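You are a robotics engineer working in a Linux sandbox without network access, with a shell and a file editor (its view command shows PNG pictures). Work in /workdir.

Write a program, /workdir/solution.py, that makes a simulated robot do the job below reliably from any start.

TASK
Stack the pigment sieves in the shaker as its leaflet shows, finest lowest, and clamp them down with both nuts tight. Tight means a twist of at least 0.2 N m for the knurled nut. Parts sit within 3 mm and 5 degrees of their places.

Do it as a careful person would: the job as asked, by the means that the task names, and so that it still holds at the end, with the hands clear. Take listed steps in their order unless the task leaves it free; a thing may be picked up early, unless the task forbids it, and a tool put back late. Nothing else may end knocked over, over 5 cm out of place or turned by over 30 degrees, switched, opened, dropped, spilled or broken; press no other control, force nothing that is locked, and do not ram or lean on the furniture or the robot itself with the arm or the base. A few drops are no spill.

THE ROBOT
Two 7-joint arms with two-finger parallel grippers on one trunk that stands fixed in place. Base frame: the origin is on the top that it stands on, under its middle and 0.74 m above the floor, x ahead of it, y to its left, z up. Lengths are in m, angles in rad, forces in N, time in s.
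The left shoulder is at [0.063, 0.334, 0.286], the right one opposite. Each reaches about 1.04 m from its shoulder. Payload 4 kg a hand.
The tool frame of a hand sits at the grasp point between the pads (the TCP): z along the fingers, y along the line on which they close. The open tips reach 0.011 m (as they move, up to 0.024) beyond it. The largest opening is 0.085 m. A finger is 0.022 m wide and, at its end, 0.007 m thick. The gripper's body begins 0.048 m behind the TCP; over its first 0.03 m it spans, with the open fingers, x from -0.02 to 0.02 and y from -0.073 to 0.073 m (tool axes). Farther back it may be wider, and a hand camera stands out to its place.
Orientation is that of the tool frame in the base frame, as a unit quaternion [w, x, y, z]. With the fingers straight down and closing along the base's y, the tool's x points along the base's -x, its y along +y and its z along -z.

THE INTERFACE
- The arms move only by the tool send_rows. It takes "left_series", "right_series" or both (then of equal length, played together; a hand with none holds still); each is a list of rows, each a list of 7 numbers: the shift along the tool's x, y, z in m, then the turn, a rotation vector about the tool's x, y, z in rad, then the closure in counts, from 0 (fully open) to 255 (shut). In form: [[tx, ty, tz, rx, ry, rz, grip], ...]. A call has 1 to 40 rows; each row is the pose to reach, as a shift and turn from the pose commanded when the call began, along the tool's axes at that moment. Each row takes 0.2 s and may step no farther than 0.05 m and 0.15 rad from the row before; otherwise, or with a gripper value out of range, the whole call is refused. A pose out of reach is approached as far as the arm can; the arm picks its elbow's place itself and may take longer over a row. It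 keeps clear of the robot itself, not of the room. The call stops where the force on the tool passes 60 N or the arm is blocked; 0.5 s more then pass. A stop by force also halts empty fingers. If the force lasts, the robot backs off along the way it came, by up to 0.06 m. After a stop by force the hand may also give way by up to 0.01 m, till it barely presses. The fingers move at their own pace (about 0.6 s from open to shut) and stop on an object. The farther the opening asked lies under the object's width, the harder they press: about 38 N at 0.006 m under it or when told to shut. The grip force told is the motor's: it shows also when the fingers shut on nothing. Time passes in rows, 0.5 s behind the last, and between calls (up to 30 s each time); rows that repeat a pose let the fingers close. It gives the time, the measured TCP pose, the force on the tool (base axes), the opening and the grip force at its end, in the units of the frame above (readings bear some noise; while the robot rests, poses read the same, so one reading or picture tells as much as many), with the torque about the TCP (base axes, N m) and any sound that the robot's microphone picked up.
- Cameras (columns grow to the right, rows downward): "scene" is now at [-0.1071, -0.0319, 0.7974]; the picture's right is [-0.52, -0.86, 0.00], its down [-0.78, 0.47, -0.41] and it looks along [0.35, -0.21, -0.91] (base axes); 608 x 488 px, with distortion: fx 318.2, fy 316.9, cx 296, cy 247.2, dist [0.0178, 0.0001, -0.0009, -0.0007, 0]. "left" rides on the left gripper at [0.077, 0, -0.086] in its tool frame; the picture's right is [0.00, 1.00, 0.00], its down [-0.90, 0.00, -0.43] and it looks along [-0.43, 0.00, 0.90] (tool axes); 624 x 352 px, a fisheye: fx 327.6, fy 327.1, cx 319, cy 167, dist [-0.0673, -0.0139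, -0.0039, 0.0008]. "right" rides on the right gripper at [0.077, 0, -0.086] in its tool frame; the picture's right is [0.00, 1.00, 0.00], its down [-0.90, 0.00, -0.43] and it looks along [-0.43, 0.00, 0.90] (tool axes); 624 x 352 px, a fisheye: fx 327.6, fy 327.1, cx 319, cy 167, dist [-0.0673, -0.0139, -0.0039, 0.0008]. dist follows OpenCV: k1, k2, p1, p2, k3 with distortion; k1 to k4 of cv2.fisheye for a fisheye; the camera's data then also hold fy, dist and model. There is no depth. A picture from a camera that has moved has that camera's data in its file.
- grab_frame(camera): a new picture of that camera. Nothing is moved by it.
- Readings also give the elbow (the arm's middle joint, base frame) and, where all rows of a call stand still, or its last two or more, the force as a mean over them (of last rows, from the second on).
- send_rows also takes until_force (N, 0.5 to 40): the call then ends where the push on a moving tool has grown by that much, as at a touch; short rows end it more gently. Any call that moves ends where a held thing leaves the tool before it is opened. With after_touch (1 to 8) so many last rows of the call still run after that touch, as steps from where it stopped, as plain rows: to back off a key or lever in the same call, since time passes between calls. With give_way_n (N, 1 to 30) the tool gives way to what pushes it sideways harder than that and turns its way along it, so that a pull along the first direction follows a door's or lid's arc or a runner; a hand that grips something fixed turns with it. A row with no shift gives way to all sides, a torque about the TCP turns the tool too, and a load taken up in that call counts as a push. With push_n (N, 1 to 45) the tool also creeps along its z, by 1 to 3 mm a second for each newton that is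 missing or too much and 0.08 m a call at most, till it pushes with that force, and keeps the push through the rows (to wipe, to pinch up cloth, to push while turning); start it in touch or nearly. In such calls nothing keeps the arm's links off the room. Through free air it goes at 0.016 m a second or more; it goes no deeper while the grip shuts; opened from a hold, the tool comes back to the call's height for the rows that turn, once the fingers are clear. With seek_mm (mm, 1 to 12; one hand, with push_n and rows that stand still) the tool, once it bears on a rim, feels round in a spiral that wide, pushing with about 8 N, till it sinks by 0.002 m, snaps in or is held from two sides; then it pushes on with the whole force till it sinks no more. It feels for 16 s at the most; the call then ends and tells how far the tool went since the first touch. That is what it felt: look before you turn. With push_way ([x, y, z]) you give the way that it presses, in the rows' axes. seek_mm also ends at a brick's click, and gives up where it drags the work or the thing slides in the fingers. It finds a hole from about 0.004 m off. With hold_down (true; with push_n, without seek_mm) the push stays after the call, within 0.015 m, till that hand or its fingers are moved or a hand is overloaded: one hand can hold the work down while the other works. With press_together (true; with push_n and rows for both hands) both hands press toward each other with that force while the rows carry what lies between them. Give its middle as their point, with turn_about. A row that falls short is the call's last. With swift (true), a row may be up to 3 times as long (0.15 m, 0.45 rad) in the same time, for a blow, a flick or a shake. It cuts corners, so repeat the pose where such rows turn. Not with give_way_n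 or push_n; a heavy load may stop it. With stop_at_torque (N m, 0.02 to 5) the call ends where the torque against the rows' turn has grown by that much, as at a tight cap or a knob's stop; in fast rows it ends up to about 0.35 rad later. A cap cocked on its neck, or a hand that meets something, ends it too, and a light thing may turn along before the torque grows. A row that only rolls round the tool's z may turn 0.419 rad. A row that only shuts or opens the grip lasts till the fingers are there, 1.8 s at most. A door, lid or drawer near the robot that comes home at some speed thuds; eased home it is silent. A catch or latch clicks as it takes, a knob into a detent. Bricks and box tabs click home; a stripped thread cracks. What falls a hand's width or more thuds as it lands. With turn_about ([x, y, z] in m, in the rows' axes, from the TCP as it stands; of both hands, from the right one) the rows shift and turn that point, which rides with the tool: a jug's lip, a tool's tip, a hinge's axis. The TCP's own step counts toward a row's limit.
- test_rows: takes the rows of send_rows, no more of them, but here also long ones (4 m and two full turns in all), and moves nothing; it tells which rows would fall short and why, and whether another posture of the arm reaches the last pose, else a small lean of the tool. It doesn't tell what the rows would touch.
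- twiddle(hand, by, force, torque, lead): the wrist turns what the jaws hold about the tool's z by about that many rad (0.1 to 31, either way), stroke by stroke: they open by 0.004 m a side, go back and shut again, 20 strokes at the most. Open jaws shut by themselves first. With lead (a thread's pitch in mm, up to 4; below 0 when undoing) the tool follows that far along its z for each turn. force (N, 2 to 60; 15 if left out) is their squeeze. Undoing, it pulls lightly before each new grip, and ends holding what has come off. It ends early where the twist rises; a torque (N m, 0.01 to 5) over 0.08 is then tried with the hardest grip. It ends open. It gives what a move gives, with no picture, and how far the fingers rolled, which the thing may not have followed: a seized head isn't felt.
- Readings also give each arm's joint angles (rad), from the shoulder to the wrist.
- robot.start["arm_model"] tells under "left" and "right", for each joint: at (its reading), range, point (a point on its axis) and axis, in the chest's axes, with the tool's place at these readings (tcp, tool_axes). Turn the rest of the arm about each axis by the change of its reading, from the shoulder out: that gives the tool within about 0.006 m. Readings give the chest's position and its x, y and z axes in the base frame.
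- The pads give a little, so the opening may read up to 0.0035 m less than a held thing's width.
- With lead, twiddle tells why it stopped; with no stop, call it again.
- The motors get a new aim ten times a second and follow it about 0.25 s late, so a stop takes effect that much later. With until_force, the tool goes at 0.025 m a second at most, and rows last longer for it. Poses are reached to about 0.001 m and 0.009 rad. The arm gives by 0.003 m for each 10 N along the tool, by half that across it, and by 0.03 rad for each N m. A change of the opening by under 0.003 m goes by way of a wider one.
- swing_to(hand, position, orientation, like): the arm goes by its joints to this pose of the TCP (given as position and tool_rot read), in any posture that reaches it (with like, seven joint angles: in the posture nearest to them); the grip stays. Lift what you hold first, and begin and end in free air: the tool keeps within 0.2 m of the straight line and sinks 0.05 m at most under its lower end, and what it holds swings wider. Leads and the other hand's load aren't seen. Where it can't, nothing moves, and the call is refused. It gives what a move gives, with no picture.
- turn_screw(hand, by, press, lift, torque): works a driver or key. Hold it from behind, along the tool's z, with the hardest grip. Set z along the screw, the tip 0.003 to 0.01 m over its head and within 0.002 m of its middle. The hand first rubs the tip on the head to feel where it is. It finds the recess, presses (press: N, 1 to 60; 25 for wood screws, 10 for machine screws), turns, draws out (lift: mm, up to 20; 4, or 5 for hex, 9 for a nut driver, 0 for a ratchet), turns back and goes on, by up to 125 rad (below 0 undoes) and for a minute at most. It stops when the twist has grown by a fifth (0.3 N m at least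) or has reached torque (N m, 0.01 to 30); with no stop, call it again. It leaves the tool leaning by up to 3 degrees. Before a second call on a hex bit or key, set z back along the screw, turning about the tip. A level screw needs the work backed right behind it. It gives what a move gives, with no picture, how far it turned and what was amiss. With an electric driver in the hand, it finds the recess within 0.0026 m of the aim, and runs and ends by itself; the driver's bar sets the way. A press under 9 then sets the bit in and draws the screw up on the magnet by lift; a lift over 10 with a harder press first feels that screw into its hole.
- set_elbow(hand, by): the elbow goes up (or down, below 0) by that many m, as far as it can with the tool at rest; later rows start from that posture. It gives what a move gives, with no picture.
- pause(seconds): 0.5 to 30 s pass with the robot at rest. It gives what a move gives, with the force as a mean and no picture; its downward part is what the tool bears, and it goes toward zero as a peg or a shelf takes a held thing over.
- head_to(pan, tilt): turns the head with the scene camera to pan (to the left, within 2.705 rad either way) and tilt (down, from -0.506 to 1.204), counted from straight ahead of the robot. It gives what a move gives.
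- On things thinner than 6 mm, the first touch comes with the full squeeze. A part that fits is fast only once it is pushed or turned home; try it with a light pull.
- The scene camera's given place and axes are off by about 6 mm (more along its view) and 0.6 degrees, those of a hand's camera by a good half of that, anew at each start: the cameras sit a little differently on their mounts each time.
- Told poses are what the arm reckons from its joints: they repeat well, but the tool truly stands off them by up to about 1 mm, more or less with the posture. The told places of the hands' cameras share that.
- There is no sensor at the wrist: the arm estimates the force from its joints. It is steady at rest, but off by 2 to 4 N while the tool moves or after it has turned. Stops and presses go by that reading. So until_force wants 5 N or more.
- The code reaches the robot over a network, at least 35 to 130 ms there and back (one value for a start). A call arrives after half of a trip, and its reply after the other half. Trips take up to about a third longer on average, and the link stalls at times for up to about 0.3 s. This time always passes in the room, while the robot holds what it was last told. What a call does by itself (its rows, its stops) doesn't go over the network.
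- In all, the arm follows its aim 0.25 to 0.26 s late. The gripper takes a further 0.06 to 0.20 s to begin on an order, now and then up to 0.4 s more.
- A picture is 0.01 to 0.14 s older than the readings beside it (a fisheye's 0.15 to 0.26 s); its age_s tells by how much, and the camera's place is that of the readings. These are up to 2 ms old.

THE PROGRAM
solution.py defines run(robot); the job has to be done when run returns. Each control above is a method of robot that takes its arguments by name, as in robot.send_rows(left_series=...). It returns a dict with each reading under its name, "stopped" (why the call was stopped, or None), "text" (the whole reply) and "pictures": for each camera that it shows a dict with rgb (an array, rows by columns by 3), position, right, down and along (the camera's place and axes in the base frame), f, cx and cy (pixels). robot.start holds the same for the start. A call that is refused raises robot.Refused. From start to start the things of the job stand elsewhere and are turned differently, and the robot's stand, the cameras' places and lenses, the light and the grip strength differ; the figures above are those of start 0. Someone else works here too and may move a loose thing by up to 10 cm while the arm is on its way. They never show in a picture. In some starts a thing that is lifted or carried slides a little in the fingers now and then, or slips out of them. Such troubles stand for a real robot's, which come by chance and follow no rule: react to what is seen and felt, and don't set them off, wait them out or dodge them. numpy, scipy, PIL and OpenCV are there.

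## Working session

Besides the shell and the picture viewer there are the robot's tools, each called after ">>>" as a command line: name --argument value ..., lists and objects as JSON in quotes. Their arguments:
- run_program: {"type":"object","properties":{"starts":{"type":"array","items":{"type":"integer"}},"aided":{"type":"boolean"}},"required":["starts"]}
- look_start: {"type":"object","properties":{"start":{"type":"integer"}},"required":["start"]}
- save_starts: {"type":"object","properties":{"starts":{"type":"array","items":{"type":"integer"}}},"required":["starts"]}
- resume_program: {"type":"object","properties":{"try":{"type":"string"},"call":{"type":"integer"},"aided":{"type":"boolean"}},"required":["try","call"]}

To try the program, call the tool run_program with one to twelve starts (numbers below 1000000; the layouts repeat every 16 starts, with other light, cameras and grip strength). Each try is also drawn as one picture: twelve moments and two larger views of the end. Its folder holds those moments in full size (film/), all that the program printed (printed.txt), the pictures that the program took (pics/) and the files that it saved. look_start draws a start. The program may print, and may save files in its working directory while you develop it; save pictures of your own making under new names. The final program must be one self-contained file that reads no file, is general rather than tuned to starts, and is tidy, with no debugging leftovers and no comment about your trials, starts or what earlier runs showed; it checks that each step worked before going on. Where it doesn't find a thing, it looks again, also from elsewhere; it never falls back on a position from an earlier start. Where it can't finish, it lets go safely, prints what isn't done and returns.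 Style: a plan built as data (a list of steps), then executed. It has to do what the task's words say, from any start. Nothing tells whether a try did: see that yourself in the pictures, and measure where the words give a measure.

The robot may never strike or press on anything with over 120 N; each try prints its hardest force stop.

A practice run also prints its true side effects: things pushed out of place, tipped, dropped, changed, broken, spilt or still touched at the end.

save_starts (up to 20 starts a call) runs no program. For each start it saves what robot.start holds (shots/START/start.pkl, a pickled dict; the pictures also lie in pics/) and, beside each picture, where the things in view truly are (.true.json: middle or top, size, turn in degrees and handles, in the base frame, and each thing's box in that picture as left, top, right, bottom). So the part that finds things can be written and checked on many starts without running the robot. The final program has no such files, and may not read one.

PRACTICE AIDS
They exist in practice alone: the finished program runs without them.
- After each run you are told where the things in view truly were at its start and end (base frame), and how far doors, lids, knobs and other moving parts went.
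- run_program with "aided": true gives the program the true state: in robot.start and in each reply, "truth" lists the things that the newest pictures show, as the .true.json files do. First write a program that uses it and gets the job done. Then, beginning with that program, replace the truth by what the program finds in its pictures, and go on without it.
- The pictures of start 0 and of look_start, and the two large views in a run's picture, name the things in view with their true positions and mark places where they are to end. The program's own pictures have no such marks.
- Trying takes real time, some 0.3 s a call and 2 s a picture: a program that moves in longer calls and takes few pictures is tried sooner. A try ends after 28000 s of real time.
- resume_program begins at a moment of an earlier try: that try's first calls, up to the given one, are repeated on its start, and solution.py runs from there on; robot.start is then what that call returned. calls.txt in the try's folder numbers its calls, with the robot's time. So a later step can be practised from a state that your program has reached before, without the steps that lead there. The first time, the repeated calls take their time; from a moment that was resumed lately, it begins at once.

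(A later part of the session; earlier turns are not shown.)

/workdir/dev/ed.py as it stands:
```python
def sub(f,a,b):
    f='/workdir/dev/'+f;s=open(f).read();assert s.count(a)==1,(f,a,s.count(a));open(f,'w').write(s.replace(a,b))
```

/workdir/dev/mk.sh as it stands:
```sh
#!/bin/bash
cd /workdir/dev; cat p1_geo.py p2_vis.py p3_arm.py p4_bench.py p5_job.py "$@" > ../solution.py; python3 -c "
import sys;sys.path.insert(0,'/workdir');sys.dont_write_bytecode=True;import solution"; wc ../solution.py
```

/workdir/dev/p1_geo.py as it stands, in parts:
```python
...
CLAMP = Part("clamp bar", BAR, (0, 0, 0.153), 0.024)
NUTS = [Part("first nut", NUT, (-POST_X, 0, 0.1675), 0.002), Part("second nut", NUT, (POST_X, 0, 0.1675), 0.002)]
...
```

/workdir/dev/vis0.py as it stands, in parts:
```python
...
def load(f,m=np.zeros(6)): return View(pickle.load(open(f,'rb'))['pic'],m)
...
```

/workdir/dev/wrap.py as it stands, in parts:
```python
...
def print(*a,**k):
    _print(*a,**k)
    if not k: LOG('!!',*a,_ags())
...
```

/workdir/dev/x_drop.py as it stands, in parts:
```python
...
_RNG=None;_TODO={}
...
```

```bash
cd /workdir/dev && sed -n 1,420p p5_job.py
```

```text
# ---------------------------------------------------------------------------------- handling

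# How a kind of part is held: the TCP and the tool's yaws in the part's frame, the opening with
# which the fingers go round it, and the width between them when they have shut.
Hold = namedtuple("Hold", "point yaws opening width")
HOLDS = {
    "ring": Hold((0, -0.0357, 0.037), (0, np.pi), 0.030, 0.004),
    "cover": Hold((0, 0, 0.036), (np.pi / 2,), 0.042, 0.014),
    "bar": Hold((0, 0, 0.024), (0, np.pi), 0.050, 0.028),
    "nut": Hold((0, 0, 0.027), (np.pi / 2,), 0.040, 0.0255),
}

# One way to move a part: its frame is deemed turned by `turn`, in which the tool has the pose
# `tool` and shuts to `width`; the part is then to be brought to `goal`.
Grasp = namedtuple("Grasp", "cost turn tool width goal")

# Where the hand looks from: x, y and yaw in degrees, in the shaker's frame.
LOOKOUTS = [(-0.10, -0.04, 0), (-0.15, -0.06, 90), (0.15, -0.06, 90), (0.10, -0.04, 180)]

# Where a part is tried, in mm off its seat, until it goes in.
TRIALS = [(0, 0), (0, 1), (0, -1), (1, 0), (-1, 0), (1.4, 1.4), (-1.4, 1.4), (-1.4, -1.4), (1.4, -1.4)]

STANDOFF = 0.075            # a part is looked at from this far above its grasp
HEADROOM = 0.024            # a carried part passes this far over the others
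LANE = 0.09                 # and is raised this far in front of its seat
HOVER = 0.022               # the last look at it is taken this far above its first touch

# Twists in N m. A nut is tight from 0.2 on. It is drawn down with twice that; fingers that slip
# before they get there prove it tight with the lesser twists.
BINDING, BEARING = 0.07, 0.15
DRAWING, PROVING = (0.4, 0.4, 0.4), (0.3, 0.3, 0.25, 0.25, 0.22, 0.22)


class Job:
    """The steps of the plan. Each checks its outcome and raises Trouble if that is not as it should be."""

    def __init__(self, robot):
        self.arms = [Arm(robot, "right"), Arm(robot, "left")]
        self.bench = Bench()
        self.spots = []         # where the rings and nuts lay at first: there the board is flat
        self.load = None        # the part that was taken up and has not been set down
        self.grip = None        # its pose in the tool frame
        self.taken_from = None
        self.snags = []         # tool poses at which the fingers met something unseen

    # ------------------------------------------------------------------ getting about

    def over_the_top(self, goal):
        top = CRUISE_Z + (0.02 if self.arm.holding else 0)
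        return [at_height(tool, max(top, tool[2, 3])) for tool in (self.arm.aim, goal)] + [goal]

    def travel(self, goal):
        if not self.arm.reaches(goal):
            raise Trouble("the place is out of reach")
        if self.arm.wound_up and not self.arm.holding:
            self.straighten_arm()
        self.arm.move(*self.over_the_top(goal))

    def carry(self, goal):
        """Bring the load to this tool pose, low over the board if there is a clear way."""
        arm, front = self.arm, -self.bench.places[BASE][:3, 1]
        entry = pose(LANE * front) @ goal
        low = at_height(entry, arm.aim[2, 3])
        corner = pose(front * (front @ (low - arm.aim)[:3, 3])) @ arm.aim
        for way in ([at_height(goal, arm.aim[2, 3]), goal], [low, entry, goal], [corner, low, entry, goal]):
            tools = arm.path(way, 0.012)
            if all(map(arm.reaches, tools)) and self.bench.room(tools, arm.opening, self.load, self.grip) > 8 * MM:
                return arm.move(*way)
        self.travel(goal)

    def stand_clear(self):
        """Raise the working hand above the table; what it still holds is first lowered until it bears."""
        if self.arm.holding:
            self.arm.feel(at_height(self.arm.aim, BOARD_Z), 4 * MM)
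            self.let_go()
        lifted = self.over_the_top(self.arm.aim)[0]
        self.arm.move(lifted, self.arm.upright(at_height(lifted, max(0.32, lifted[2, 3]))))

    def straighten_arm(self):
        self.arm.call("set_elbow", hand=self.arm.side, by=0.3)
        self.stand_clear()
        self.arm.go_home()

    # ------------------------------------------------------------------ finding

    def find_shaker(self):
        """Look for the shaker with each hand in turn; the one that sees it does the work."""
        for self.arm, idle in (self.arms, self.arms[::-1]):
            idle.move(at_height(moved_to(idle.aim, idle.shoulder + [0.36, 0, 0]), 0.36))
            self.stand_clear()
            self.arm.go_home()
            self.arm.open_to(WIDE)
            home = self.arm.aim
            for shift in ((0, 0, 0), (0.08, 0.15, 0), (0.08, -0.15, 0), (0.2, 0, 0)):
                self.arm.move(pose(shift) @ home)
                view = self.arm.look()
                align_with_pads(view)
                place = self.bench.find(BASE, [view], view.hand[:3, 3], 0.35)
                if place is not None:
                    return self.note_shaker(place)
        raise Trouble("the shaker is not to be seen")

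    def note_shaker(self, place):
        """The shaker's front is the side that faces away from the arm."""
        backward = place[:3, 1] @ (place[:3, 3] - self.arm.shoulder) > 0
        self.bench.note(BASE, place @ pose(turn=np.pi * UP) if backward else place)

    def note_found(self, part, place, views):
        """Note where a part was found. A sieve's front is its label; other round parts keep the front they had."""
        if part is BASE:
            return self.note_shaker(place)
        if part is not CLAMP:
            before = self.bench.places[part if part in RINGS[1:] and part in self.bench.places else BASE]
            place = place @ pose(turn=bearing(place[:3, :3].T @ before[:3, 0]) * UP)
        if part in RINGS[1:]:
            place = place @ pose(turn=label_turn(part.shape, place, self.bench.sights(part, views, place[2, 3])) * UP)
        self.bench.note(part, place)

    def lookouts(self):
        tools = [self.bench.places[BASE] @ pointing_down([x, y, 0], yaw * DEG) for x, y, yaw in LOOKOUTS]
        return list(filter(self.arm.reaches, [at_height(tool, CRUISE_Z) for tool in tools]))

    def survey(self):
        """Look at the board from all sides, calibrate the camera and find every part."""
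        bench = self.bench
        bench.places = {BASE: bench.places[BASE]}
        views = [self.arm.look()]
        for lookout in self.lookouts():
            self.travel(lookout)
            views.append(self.arm.look())
        bench.calibrate(views)
        if not bench.confirm(BASE, views[-1:]):
            self.search(BASE)
            raise Trouble("the shaker was moved")
        shaker = bench.places[BASE]
        for part in [*RINGS[::-1], LID, CLAMP, *NUTS]:
            place = bench.find(part, views, shaker[:3, 3], 0.42)
            if place is None:
                self.search(part)
            else:
                self.note_found(part, place, views)
        bench.calibrate(views)
        for part in RINGS:
            self.note_found(part, bench.places[part], views)
        nuts = sorted(map(bench.places.get, NUTS), key=lambda place: place[:3, 3] @ shaker[:3, 0])
        bench.places.update(zip(NUTS, nuts))
        self.spots = [bench.places[part] for part in RINGS + NUTS]

    def search(self, part):
        """Look for a part from more and more sides: near where it was last, then all over the board."""
        last = self.bench.places.get(part, self.bench.places[BASE])
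        nearby = [at_height(pointing_down(last[:3, 3] - 0.08 * heading(yaw), yaw), CRUISE_Z)
                  for yaw in self.arm.easy_yaw(last) + np.array([-60, 60, 0]) * DEG]
        views = []
        for lookout in [*filter(self.arm.reaches, nearby), *self.lookouts()]:
            self.travel(lookout)
            self.arm.open_to(WIDE)
            views.append(self.arm.look())
            if len(views) > 1:
                place = self.bench.find(part, views[-3:], last[:3, 3], min(0.1 * len(views), 0.5))
                if place is not None:
                    return self.note_found(part, place, views)
        raise Trouble(f"the {part.name} is not to be seen")

    # ------------------------------------------------------------------ taking up

    def seating_grasps(self, part):
        """The ways to take a part to its seat. An upright hand, a label to the front and the bar's middle
        cost least. A canted hand, which squares the part up as it shuts, is the last resort."""
        hold, place = HOLDS[part.shape.kind], self.bench.places[part]
        spins = (0, np.pi) if part is CLAMP else np.arange(-180, 180, 15) * DEG
        offsets = np.array([0, -20, 20, -40, 40]) * MM if part is CLAMP else [0]
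        leans, cants = np.array([0, -12, 12, -24, 24]) * DEG, np.array([0, -8, 8]) * DEG
        for spin, offset, yaw, lean, cant in product(spins, offsets, hold.yaws, leans, cants):
            tool = pose([offset, 0, 0]) @ pitched(pointing_down(hold.point, yaw), lean)
            turn = pose(turn=spin * UP) @ tool @ pose(turn=[cant, 0, 0]) @ inverse(tool)
            cost = 20 * abs(lean) + (100 * abs(offset) if part is CLAMP else abs(spin)) + 100 * bool(cant)
            yield Grasp(cost + 0.5 * self.arm.strain(place @ turn @ tool), turn, tool, hold.width, self.bench.seat(part))

    def righting_grasps(self, nut):
        """The ways to roll a toppled nut toward upright: the hand takes it leaning one way and sets it
        down leaning the other. Failing that, ways to move it to where there is room for this."""
        place, shaker = self.bench.places[nut], self.bench.places[BASE]
        upside_down = tilt_of(place) > 135 * DEG
        knurl = pose((KNURL.z0 + KNURL.z1) / 2 * UP)
        # The knurl in the tool frame: held for rolling, and held by the very tips.
        deep = [0.0055, 0, 0.022] if upside_down else [-0.0025, 0, 0.0185]
        shallow = [-0.001, 0, 0.0235]

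        def leaning(middle, yaw, lean, held):
            return pointing_down(middle[:3, 3], yaw) @ pose(turn=[0, lean, 0]) @ inverse(pose(held))

        vacant = [spot for spot in self.spots if self.bench.is_vacant(spot, nut)]
        for side, spot in product(np.arange(0, 360, 15 if upside_down else 90) * DEG, vacant):
            astray = 0 if upside_down else side     # a nut can only be rolled with its top toward the camera
            width = KNURL.z1 if abs(np.sin(astray)) > 0.5 else 2 * KNURL.r
            outward = bearing(shaker[:3, 0] * (inverse(shaker) @ spot)[0, 3])
            rolls = [] if astray else [(deep, -25 * DEG, min(tilt_of(place), 80 * DEG))]
            for held, lean, roll in [*rolls, *product((deep, shallow), (0, -25 * DEG), [0])]:
                start = leaning(place @ knurl, bearing(place[:3, 2]) + np.pi + side, lean, held)
                tool = inverse(place) @ start
                goal = leaning(spot, outward + np.pi + astray, lean + roll, held) @ inverse(tool)
                cost = 10 * (not roll) + 100 * (held is shallow) + self.arm.strain(start) + apart(place, spot)
                yield Grasp(cost, pose(), tool, width, raised(goal, BOARD_Z - NUT.heights(goal).min()))

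    def choose_grasp(self, part):
        """The best grasp that leaves the hand room where the part lies and where it is to go, or None."""
        opening, place = HOLDS[part.shape.kind].opening, self.bench.places[part]

        def has_room(tool, gap):
            tools = [raised(tool, by) for by in np.linspace(0, STANDOFF, 4)]
            return all(map(self.arm.reaches, tools)) and self.bench.room(tools, opening, part) > gap

        options = []
        for grasp in self.righting_grasps(part) if self.bench.is_toppled(part) else self.seating_grasps(part):
            tool = place @ grasp.turn @ grasp.tool
            snagged = sum(apart(tool, snag) < 0.012 and abs(tool[:3, 1] @ snag[:3, 1]) > 0.8 for snag in self.snags)
            options += [(grasp.cost + 200 * snagged - 10 * gap, grasp, tool, gap * MM) for gap in (8, 3, 0)]
        for _, grasp, tool, gap in sorted(options, key=lambda option: option[0]):
            if has_room(tool, gap) and has_room(grasp.goal @ grasp.tool, 0):
                return grasp
        return None

    def approach(self, part):
        """Bring the hand over the part and see that the part is still there. Gives the grasp."""
        if self.load:
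            raise Trouble(f"the hand is not rid of the {self.load.name}")
        for _ in range(4):
            grasp, expected = self.choose_grasp(part), self.bench.places[part]
            if grasp is None:
                self.search(part)
                raise Trouble(f"there is no room to grasp the {part.name}")
            self.arm.open_to(HOLDS[part.shape.kind].opening)
            self.travel(raised(expected @ grasp.turn @ grasp.tool, STANDOFF))
            if not self.bench.confirm(part, [self.arm.look()]):
                self.search(part)
            elif apart(expected, self.bench.places[part]) < 8 * MM:
                return grasp
        raise Trouble(f"the {part.name} does not stay put")

    def take_up(self, part, grasp):
        arm, place = self.arm, self.bench.places[part] @ grasp.turn
        tool = place @ grasp.tool
        if not (arm.feel(raised(tool, 0.035), 5 * MM, 9) and arm.feel(raised(tool, 0.008), 4 * MM, 8) and arm.feel(tool)):
            if arm.pose[2, 3] - tool[2, 3] > 3 * MM:
                self.snags.append(tool)
                raise Trouble("the fingers met something")
        arm.shut()
        if abs(arm.opening - grasp.width) > 3 * MM:
            arm.open_to(HOLDS[part.shape.kind].opening)
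            raise Trouble(f"the fingers missed the {part.name}")
        self.load, self.grip, self.taken_from = part, inverse(grasp.tool), place
        arm.move(raised(arm.aim, max(self.bench.highest_loose(part) + HEADROOM - place[2, 3], 0.035)))

    def check_grip(self):
        """See that the load sits straight in the fingers, and how far it has slid down them. Gives the view."""
        view, part = self.arm.look(), self.load
        place = view.hand @ self.grip
        sights = self.bench.sights(part, [view], place[2, 3])
        guess = sweep(view, part.shape, place, [pose(-by * MM * UP) for by in np.arange(-3, 18, 0.5)], sights[0][1], 2)
        pads = view.hand @ pose([0, 0, 0.015])
        straight = Target(part.shape, guess, [0, MM, 5 * MM, 0, 0, DEG * (part is CLAMP)], sights, pads)
        fit([straight])
        free = Target(part.shape, straight.place(), [5 * MM, MM, 5 * MM, 2 * DEG, 10 * DEG, 0], sights, pads)
        fit([free], (9, 7, 5, 3, 2))
        rise = (inverse(place) @ straight.place())[2, 3]
        askew = abs(free.change[0]) > 4 * MM or abs(free.change[4]) > 4 * DEG
        if straight.agreement() < max(0.4, askew * free.agreement() - 0.25) or (part in NUTS and rise > 2 * MM):
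            raise Trouble(f"the {part.name} does not sit right in the fingers")
        if abs(rise) > 2 * MM:
            self.grip = self.grip @ pose(rise * UP)
        self.bench.note(part, view.hand @ self.grip)
        return view

    # ------------------------------------------------------------------ setting down

    def let_go(self):
        self.bench.note(self.load, self.arm.pose @ self.grip)
        opening, self.load = HOLDS[self.load.shape.kind].opening, None
        self.arm.open_to(opening)

    def set_down(self, place):
        goal = place @ inverse(self.grip)
        self.carry(raised(goal, 0.025))
        self.arm.feel(raised(goal, -0.006))
        self.let_go()

    def insert(self):
        """Lower the load into its seat; it is in when it comes to bear at the right depth."""
        arm, part = self.arm, self.load
        self.carry(raised(self.bench.seat(part) @ inverse(self.grip), part.entry + HOVER))
        for x, y in TRIALS:
            if not self.bench.confirm(BASE, [self.check_grip()]):
                raise Trouble("the shaker is not where it was")
            goal = self.bench.seat(part) @ pose([x * MM, y * MM, 0]) @ inverse(self.grip)
            if arm.feel(raised(goal, part.entry + 0.010), 4 * MM, 8) and arm.feel(raised(goal, part.entry + 0.003)):
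                if not arm.feel(raised(goal, -0.006)) and arm.pose[2, 3] - goal[2, 3] < min(4 * MM, 0.7 * part.entry):
                    return
            arm.feel(at_height(arm.aim, goal[2, 3] + part.entry + HOVER), 4 * MM, 10)
        raise Trouble(f"the {part.name} does not go into its place")

    def check_seat(self, part):
        """Look down on the shaker and see that the part sits in it."""
        view = self.arm.look()
        if not self.bench.confirm(BASE, [view]):
            self.search(BASE)
        if not (self.bench.confirm(part, [view]) and self.bench.is_seated(part)):
            self.search(part)
        if not self.bench.is_seated(part):
            self.bench.fitted.discard(part)
            raise Trouble(f"the {part.name} does not sit in its place")

    def recover(self):
        """After trouble: put back what is held, and find it again, or what was dropped."""
        part = self.load
        if part:
            self.arm.shut()
            if self.arm.holding:
                self.set_down(self.taken_from)
                self.search(BASE)
            else:
                self.load = None
                self.bench.note(part, self.arm.pose @ self.grip)
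            self.search(part)
        self.arm.move(self.over_the_top(self.arm.aim)[0])

    def fit_part(self, part):
        """Take a part from where it lies to its seat in the shaker."""
        if not self.bench.is_seated(part):
            self.take_up(part, self.approach(part))
            self.check_grip()
            self.insert()
            self.let_go()
            self.bench.note(part, self.bench.seat(part))
            self.arm.move(raised(self.arm.aim, 0.05))
            self.check_seat(part)
        self.bench.fitted.add(part)

    # ------------------------------------------------------------------ the nuts

    def stand_up(self, nut):
        for _ in range(5):
            if not self.bench.is_toppled(nut):
                return
            grasp = self.approach(nut)
            if self.bench.is_toppled(nut):
                self.take_up(nut, grasp)
                self.set_down(grasp.goal)
                self.search(nut)
        raise Trouble(f"the {nut.name} does not come to stand upright")

    def nut_tool(self, nut):
        """The tool's pose round a nut on its post, with the finger tips well clear of the bar."""
        hold = HOLDS["nut"]
        middle = at_height(self.bench.seat(nut), self.bench.places[nut][2, 3] + 1.5 * MM)
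        return middle @ pointing_down(hold.point, hold.yaws[0])

    def check_nut(self, nut):
        self.arm.open_to(HOLDS["nut"].opening)
        self.travel(raised(self.nut_tool(nut), 0.05))
        self.check_seat(nut)

    def screw(self, nut, by, twist):
        """Turn a nut down its post by this much at most. Gives the turn made, and whether the twist was reached."""
        arm, bench = self.arm, self.bench
        self.check_nut(nut)
        if not (arm.feel(raised(self.nut_tool(nut), 0.014), 5 * MM, 9) and arm.feel(self.nut_tool(nut), 3 * MM, 8)):
            raise Trouble("the fingers met something")
        reply = arm.call("twiddle", hand=arm.side, by=by, force=15, torque=twist, lead=PITCH / MM)
        turned, reached = reply.get("fingers rolled", 0), "torque asked" in (reply["stopped"] or "")
        height = bench.places[nut][2, 3] - turned * PITCH / (2 * np.pi)
        bench.note(nut, at_height(bench.seat(nut), max(height, bench.seat(nut)[2, 3] - NUT_TRAVEL)))
        if reply["stopped"] and not reached and "turns too hard" not in reply["stopped"]:
            raise Trouble(reply["stopped"])
        return turned, reached

    def fit_nut(self, nut):
        """Set a nut on its post and spin it down until it is just short of the bar."""
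        self.stand_up(nut)
        self.fit_part(nut)
        for _ in range(6):
            play = self.bench.places[nut][2, 3] - self.bench.seat(nut)[2, 3] + NUT_TRAVEL
            if play < MM:
                return self.check_nut(nut)
            self.screw(nut, min(2 * np.pi * (play - 0.6 * MM) / PITCH, 15), BINDING)
        raise Trouble(f"the {nut.name} binds on its post")

    def bring_to_bear(self, nut):
        if not any(self.screw(nut, 14, BEARING)[1] for _ in range(2)):
            raise Trouble(f"the {nut.name} turns without coming to bear")

    def tighten(self, nut, twists):
        """Twist a nut until it stands the twist with no more turn than the fingers' own play."""
        for twist in twists:
            turned, reached = self.screw(nut, 4, twist)
            if reached and turned < 1:
                return
        raise Trouble(f"the {nut.name} does not come tight")

    def inspect(self):
        for nut in NUTS[::-1]:
            self.check_nut(nut)
        self.travel(raised(self.bench.seat(CLAMP) @ pointing_down(HOLDS["bar"].point, 0), 0.05))
        self.check_seat(CLAMP)


# ---------------------------------------------------------------------------------- the plan

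Step = namedtuple("Step", "title action arguments", defaults=[()])

PLAN = [
    Step("find the shaker", Job.find_shaker),
    Step("find the parts", Job.survey),
    *[Step(f"fit the {part.name}", Job.fit_part, [part]) for part in STACK],
    *[Step(f"screw on the {nut.name}", Job.fit_nut, [nut]) for nut in NUTS],
    Step("bring the first nut to bear", Job.bring_to_bear, [NUTS[0]]),
    Step("tighten the first nut", Job.tighten, [NUTS[0], DRAWING + PROVING]),
```

```bash
cd /workdir/dev && sed -n 408,460p p5_job.py; echo ------; cat wrap.py; echo ------; cat x_cfg.py; echo -----; cat x_drop.py; echo -----; cat x_probe.py; echo ----; cat lg.sh; cat ev.py; ls ../runs | tail -30; nproc
```

```text
# ---------------------------------------------------------------------------------- the plan

Step = namedtuple("Step", "title action arguments", defaults=[()])

PLAN = [
    Step("find the shaker", Job.find_shaker),
    Step("find the parts", Job.survey),
    *[Step(f"fit the {part.name}", Job.fit_part, [part]) for part in STACK],
    *[Step(f"screw on the {nut.name}", Job.fit_nut, [nut]) for nut in NUTS],
    Step("bring the first nut to bear", Job.bring_to_bear, [NUTS[0]]),
    Step("tighten the first nut", Job.tighten, [NUTS[0], DRAWING + PROVING]),
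    Step("bring the second nut to bear", Job.bring_to_bear, [NUTS[1]]),
    Step("tighten the second nut", Job.tighten, [NUTS[1], DRAWING + PROVING]),
    Step("feel that the first nut is still tight", Job.tighten, [NUTS[0], PROVING]),
    Step("look the clamp over", Job.inspect),
]
RECOVERY = Step("recover", Job.recover)
RETREAT = Step("take the hand away", Job.stand_clear)
ATTEMPTS = 8


def run(robot):
    job = Job(robot)

    def succeeds(step):
        try:
            step.action(job, *step.arguments)
            return True
        except (Trouble, robot.Refused) as trouble:
            print(f"Could not {step.title}: {trouble}.")
            return False

    def succeeds_at_last(step):
        for _ in range(ATTEMPTS):
            if succeeds(step):
                return True
            succeeds(RECOVERY)
        return False

    left = list(dropwhile(succeeds_at_last, PLAN))
    succeeds_at_last(RETREAT)
    print("Not done: " + "; ".join(step.title for step in left) + "." if left else "The sieves are stacked and clamped.")
------


# ================= development wrapper (not part of the program) =================
import pickle as _pk, traceback as _tb
def LOG(*a):
    with np.printoptions(precision=2,suppress=True,linewidth=250): print(*a,file=open('log.txt','a'))
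class _Spy:
    def __init__(s,r): s.r=r;s.start=r.start;s.Refused=r.Refused;s.n=0;s.last=r.start;s.truth=r.start.get('truth');s.seen={}
    def __getattr__(s,name):
        def call(**kw):
            rep=getattr(s.r,name)(**kw);s.n+=1
            if name=='grab_frame':
                l=s.last;q=l['right_tool_rot'];s.truth=rep.get('truth')
                _pk.dump(dict(pic=rep['pictures'][kw['camera']],p=np.array(l['right_position']),R=Rotation.from_quat([*q[1:],q[0]]).as_matrix(),truth=s.truth,opening=l['right_opening']),open(f'{s.n:03d}.pkl','wb'))
                ch=[]
                for t in s.truth or []:
                    if 'tilt' not in t: continue
                    k=(t['name'],*t['centre'],t['tilt'],t['yaw'])
                    if k not in s.seen and s.seen: ch.append(f"{t['name'].split()[-1]}{[round(1000*x) for x in t['centre']]}y{t['yaw']:.0f}t{t['tilt']}".replace(' ',''))
                for t in s.truth or []:
                    if 'tilt' in t: s.seen[(t['name'],*t['centre'],t['tilt'],t['yaw'])]=1
                LOG(f'#{s.n} PIC',*ch)
            elif name=='test_rows': LOG(f'#{s.n} test',rep['text'][:300])
            else:
                s.last=rep;h='left' if 'left_series' in kw else 'right'
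                o={k:(len(v) if k.endswith('series') else v) for k,v in kw.items() if k not in('hand','position','orientation','like')}
                f=lambda k,m=1,d=1:str([round(x*m,d) for x in rep[h+k]]).replace(' ','')
                LOG(f"#{s.n} t={rep['time_s']} {name[:5]} {list(o.values())} p={f('_position',1000)} F={f('_contact_force')} op={rep[h+'_opening']*1000:.1f} g={rep[h+'_gripper_force']:.0f} q={f('_joint angles',1,2)}",rep.get('fingers rolled',''),(rep['stopped'] or '')[:110])
            return rep
        return call
_AG=[]
def _ps(T):
    if T is None: return 'None'
    return f"[{T[0,3]*1e3:.1f},{T[1,3]*1e3:.1f},{T[2,3]*1e3:.1f}]y{bearing(T[:3,0])/DEG:.1f}t{tilt_of(T)/DEG:.1f}"
def _hook(cls,name,after=None,before=None):
    f=getattr(cls,name)
    def g(*a,**k):
        if before: before(*a)
        r=f(*a,**k)
        if after: after(r,*a)
        return r
    setattr(cls,name,g)
def _ags():
    ts=list({id(t):(t,a) for t,a in _AG[-5:]}.values())[-2:];_AG.clear()
    return ' '.join(f"(a={a:.2f} d={np.round(np.r_[t.change[:3]*1e3,t.change[3:6]/DEG],1).tolist()})".replace(', ',',').replace('0.0,','0,') for t,a in ts)
_hook(Target,'agreement',lambda r,t:_AG.append((t,r)))
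_hook(Bench,'confirm',lambda r,b,p,*a:LOG('  confirm',p.name,bool(r),_ps(b.places[p]),_ags()),lambda *a:_AG.clear())
_hook(Bench,'find',lambda r,b,p,*a:LOG('  find',p.name,_ps(r),sorted({round(float(x),2) for t,x in _AG if len(t.sights)>1})[-4:]),lambda *a:_AG.clear())
_hook(Job,'check_grip',lambda r,j:LOG('  grip',_ps(j.grip),_ags()),lambda *a:_AG.clear())
_hook(Job,'note_found',lambda r,j,p,*v:p in RINGS[1:] and LOG('  front',p.name,_ps(j.bench.places[p])))
_hook(Job,'choose_grasp',lambda r,j,p:r and LOG('== grasp',p.name,_ps(r.turn),_ps(r.tool),'->',_ps(r.goal)))
_hook(Bench,'calibrate',lambda r,b,v:_pk.dump((v[0].camera.mount,v[0].camera.gains),open('cam.cal','wb')))
_print=print
def print(*a,**k):
    _print(*a,**k)
    if not k: LOG('!!',*a,_ags())
_run=run
def run(robot):
    global SPY
    SPY=_Spy(robot)
    try: _run(SPY)
    except Exception: LOG(_tb.format_exc());raise
------
_SEED=2;_SHARE=.9;_NDROP=2;_FMAX=.9;_NUTMODES=['drop','tumble']
-----
# ---- dev only: lets go of parts on the way, to practise the recovery
import zlib as _z
_RNG=None;_TODO={}
_run2=run
def run(robot):
    global _RNG
    _RNG=np.random.default_rng(_z.crc32(robot.start['pictures']['scene']['rgb'].tobytes())+_SEED)
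    if _RNG.random()<_SHARE:
        for i in _RNG.choice(7,_NDROP,replace=False): _TODO[STACK[i]]='drop'
        _TODO[NUTS[0]],_TODO[NUTS[1]]=_RNG.permutation(_NUTMODES)
    _run2(robot)
_carry=Job.carry
def _bad_carry(self,goal):
    mode=_TODO.pop(self.load,None);arm=self.arm
    if not mode: return _carry(self,goal)
    ways=[];arm.move=lambda *w:ways.append(w);_carry(self,goal);del arm.move
    poses=arm.path(ways[0],.03,eased=True);f=_RNG.uniform(.1,_FMAX if mode=='drop' else .3);k=max(1,int(f*len(poses)))
    LOG('## inject',mode,self.load.name,round(f,2),_ps(poses[min(k,len(poses)-1)]@self.grip))
    if mode=='tumble':
        arm.move(poses[k],pitched(raised(poses[k],.01),_RNG.uniform(50,58)*DEG*(1 if abs(poses[k][1,0])>.7 else -1)));poses=[arm.aim]*3;k=0
    poses=poses[:k+3]
    if len(poses)>40: n=len(poses)-40;arm.send(poses[:n]);poses=poses[n:];k-=n
    st=[inverse(arm.aim)@t for t in poses]
    rows=[[*s[:3,3].tolist(),*turn_of(s).tolist(),255 if i<k else arm.counts(arm.opening+.010)] for i,s in enumerate(st)]
    arm.holding=False;arm.call('send_rows',right_series=rows)
    if mode=='tumble': arm.closure=rows[-1][-1];arm.move(raised(arm.aim,.03))
    raise Trouble('injected drop')
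Job.carry=_bad_carry
-----
# ---- dev only: after the job, twists each nut with the full grip to see whether it still gives
def _probe(self):
    arm=self.arm
    for nut in NUTS:
        self.check_nut(nut)
        arm.feel(self.nut_tool(nut),5*MM,9)
        def yaw():
            t=arm.robot.grab_frame(camera='right')['truth']
            return [x['yaw'] for x in t if x['name']=='knurled nut' and abs(x['centre'][1]-arm.pose[1,3])<.02][0],[(x['yaw'],x['centre']) for x in t if 'shaker' in x['name']]
        ys=[yaw()[0]];T=arm.aim;tq=[]
        for k in range(2):
            arm.move(T@pose(turn=[0,0,-.6]));arm.open_to(0)
            r=arm.call('send_rows',right_series=[[0,0,0,0,0,.1*k,255] for k in range(1,13)])
            arm.closure=arm.counts(.036);o=arm.call('send_rows',right_series=[[0]*6+[arm.closure]])
            y,s=yaw();ys.append(y);tq.append(round(r['right_torque'][2]-o['right_torque'][2],2))
        LOG('## probe',nut.name,ys,tq,s,r['right_gripper_force'],r['text'].split('head pan')[1][22:].replace('\n',' '))
PLAN.append(Step('probe',_probe))
----
#!/bin/bash
# compact log: lg.sh DIR
sed -E 's/ q=\[[^]]*\]//; s/stopped in row ([0-9]+) \(right hand\): the force on the tool changed.*/TOUCH\1/; s/stopped in row [0-9]+ \(right hand\): //; s/; the commanded.*//; s/ send_//; s/-0,/0,/g;s/,-?0.0\]/]/g;s/,0,0,0\]/]/g' /workdir/runs/$1/log.txt
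import sys,re,subprocess
for d in sys.argv[1:]:
    L=subprocess.run(['./lg.sh',d.rstrip('/').split('/')[-1]],capture_output=True,text=True).stdout.splitlines();print('=====',d[-10:])
    for i,l in enumerate(L):
        if l.startswith('!! Could'):
            prev=[x for x in L[:i] if x.startswith('#') and 'PIC' not in x][-1]
            pics=' '.join(x.split('PIC')[1] for x in L[i:i+22] if 'PIC' in x)
            pics=re.sub(r' (basket|tube|yoke|nozzle|leaflet|cap|knob)\S+','',pics)
            f=[x.strip() for x in L[i:i+40] if x.startswith('  find')][:2]
            print(l[13:].split(' (')[0][:70],'|',' '.join(prev.split()[:1]),re.search(r'p=\S+',prev)[0],re.search(r'op=.*',prev)[0][:22],'|',' '.join(pics.split()[:2]),'|',*[re.sub(r'find [a-z0-9 ]+','',x) for x in f])
016_start13
016_start14
016_start7
016_start8
016_start9
017_start11
018_start11
019_start11
020_start11
021_start11
022_start11
023_start11
024_start11
024_start15
024_start16
024_start17
024_start18
024_start20
024_start21
024_start8
025_start17
025_start22
025_start23
025_start24
025_start26
025_start28
025_start29
025_start30
025_start31
025_start32
2
```

```bash
cd /workdir/dev && mkdir -p bak3 && cp p*.py bak3/ && python3 - <<'E'
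from ed import sub
sub('p5_job.py',"except (Trouble, robot.Refused) as trouble:","except (Trouble, robot.Refused, cv2.error, np.linalg.LinAlgError) as trouble:")
sub('x_drop.py',"        _TODO[NUTS[0]],","        if _RNG.random()<_BAR: _TODO[CLAMP]='drop'\n        _TODO[NUTS[0]],")
open('x_cfg.py','w').write("_SEED=3;_SHARE=1.0;_NDROP=1;_FMAX=.55;_BAR=.7;_NUTMODES=['drop','']\n")
E
./mk.sh wrap.py x_cfg.py x_drop.py; python3 - <<'E'
import json,glob,collections
c=collections.Counter()
for f in glob.glob('/workdir/shots/*/pics/*scene*.true.json')+glob.glob('/workdir/shots/*/*scene*.true.json'):
    d=json.load(open(f))
    t=d if isinstance(d,list) else d.get('things',d)
    c[tuple(sorted(x['name'] for x in t))]+=1
for k,v in c.items(): print(v,k)
E
```

```text
 1346  7750 66351 ../solution.py
26 ('basket', 'brass nozzle', 'catch pan', 'clamp bar', 'empty paint tube', 'knurled nut', 'knurled nut', 'painting t-shirt', 'sieve board', 'sieve cover', 'sieve shaker base', 'test sieve', 'test sieve', 'test sieve', 'test sieve')
4 ('brass nozzle', 'catch pan', 'clamp bar', 'empty paint tube', 'knurled nut', 'knurled nut', 'sieve board', 'sieve cover', 'sieve shaker base', 'test sieve', 'test sieve', 'test sieve', 'test sieve')
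23 ('basket', 'catch pan', 'clamp bar', 'empty paint tube', 'knurled nut', 'knurled nut', 'painting t-shirt', 'sieve board', 'sieve cover', 'sieve shaker base', 'test sieve', 'test sieve', 'test sieve', 'test sieve')
2 ('catch pan', 'clamp bar', 'empty paint tube', 'knurled nut', 'knurled nut', 'sieve board', 'sieve cover', 'sieve shaker base', 'test sieve', 'test sieve', 'test sieve', 'test sieve')
2 ('catch pan', 'clamp bar', 'empty paint tube', 'knurled nut', 'knurled nut', 'painting t-shirt', 'sieve board', 'sieve cover', 'sieve shaker base', 'test sieve', 'test sieve', 'test sieve', 'test sieve')
1 ('brass nozzle', 'catch pan', 'clamp bar', 'empty paint tube', 'knurled nut', 'knurled nut', 'painting t-shirt', 'sieve board', 'sieve cover', 'sieve shaker base', 'test sieve', 'test sieve', 'test sieve', 'test sieve')
1 ('catch pan', 'clamp bar', 'knurled nut', 'knurled nut', 'sieve board', 'sieve cover', 'sieve shaker base', 'test sieve', 'test sieve', 'test sieve', 'test sieve')
1 ('basket', 'catch pan', 'clamp bar', 'empty paint tube', 'knurled nut', 'knurled nut', 'painting t-shirt', 'sieve cover', 'test sieve', 'test sieve', 'test sieve', 'test sieve')
```

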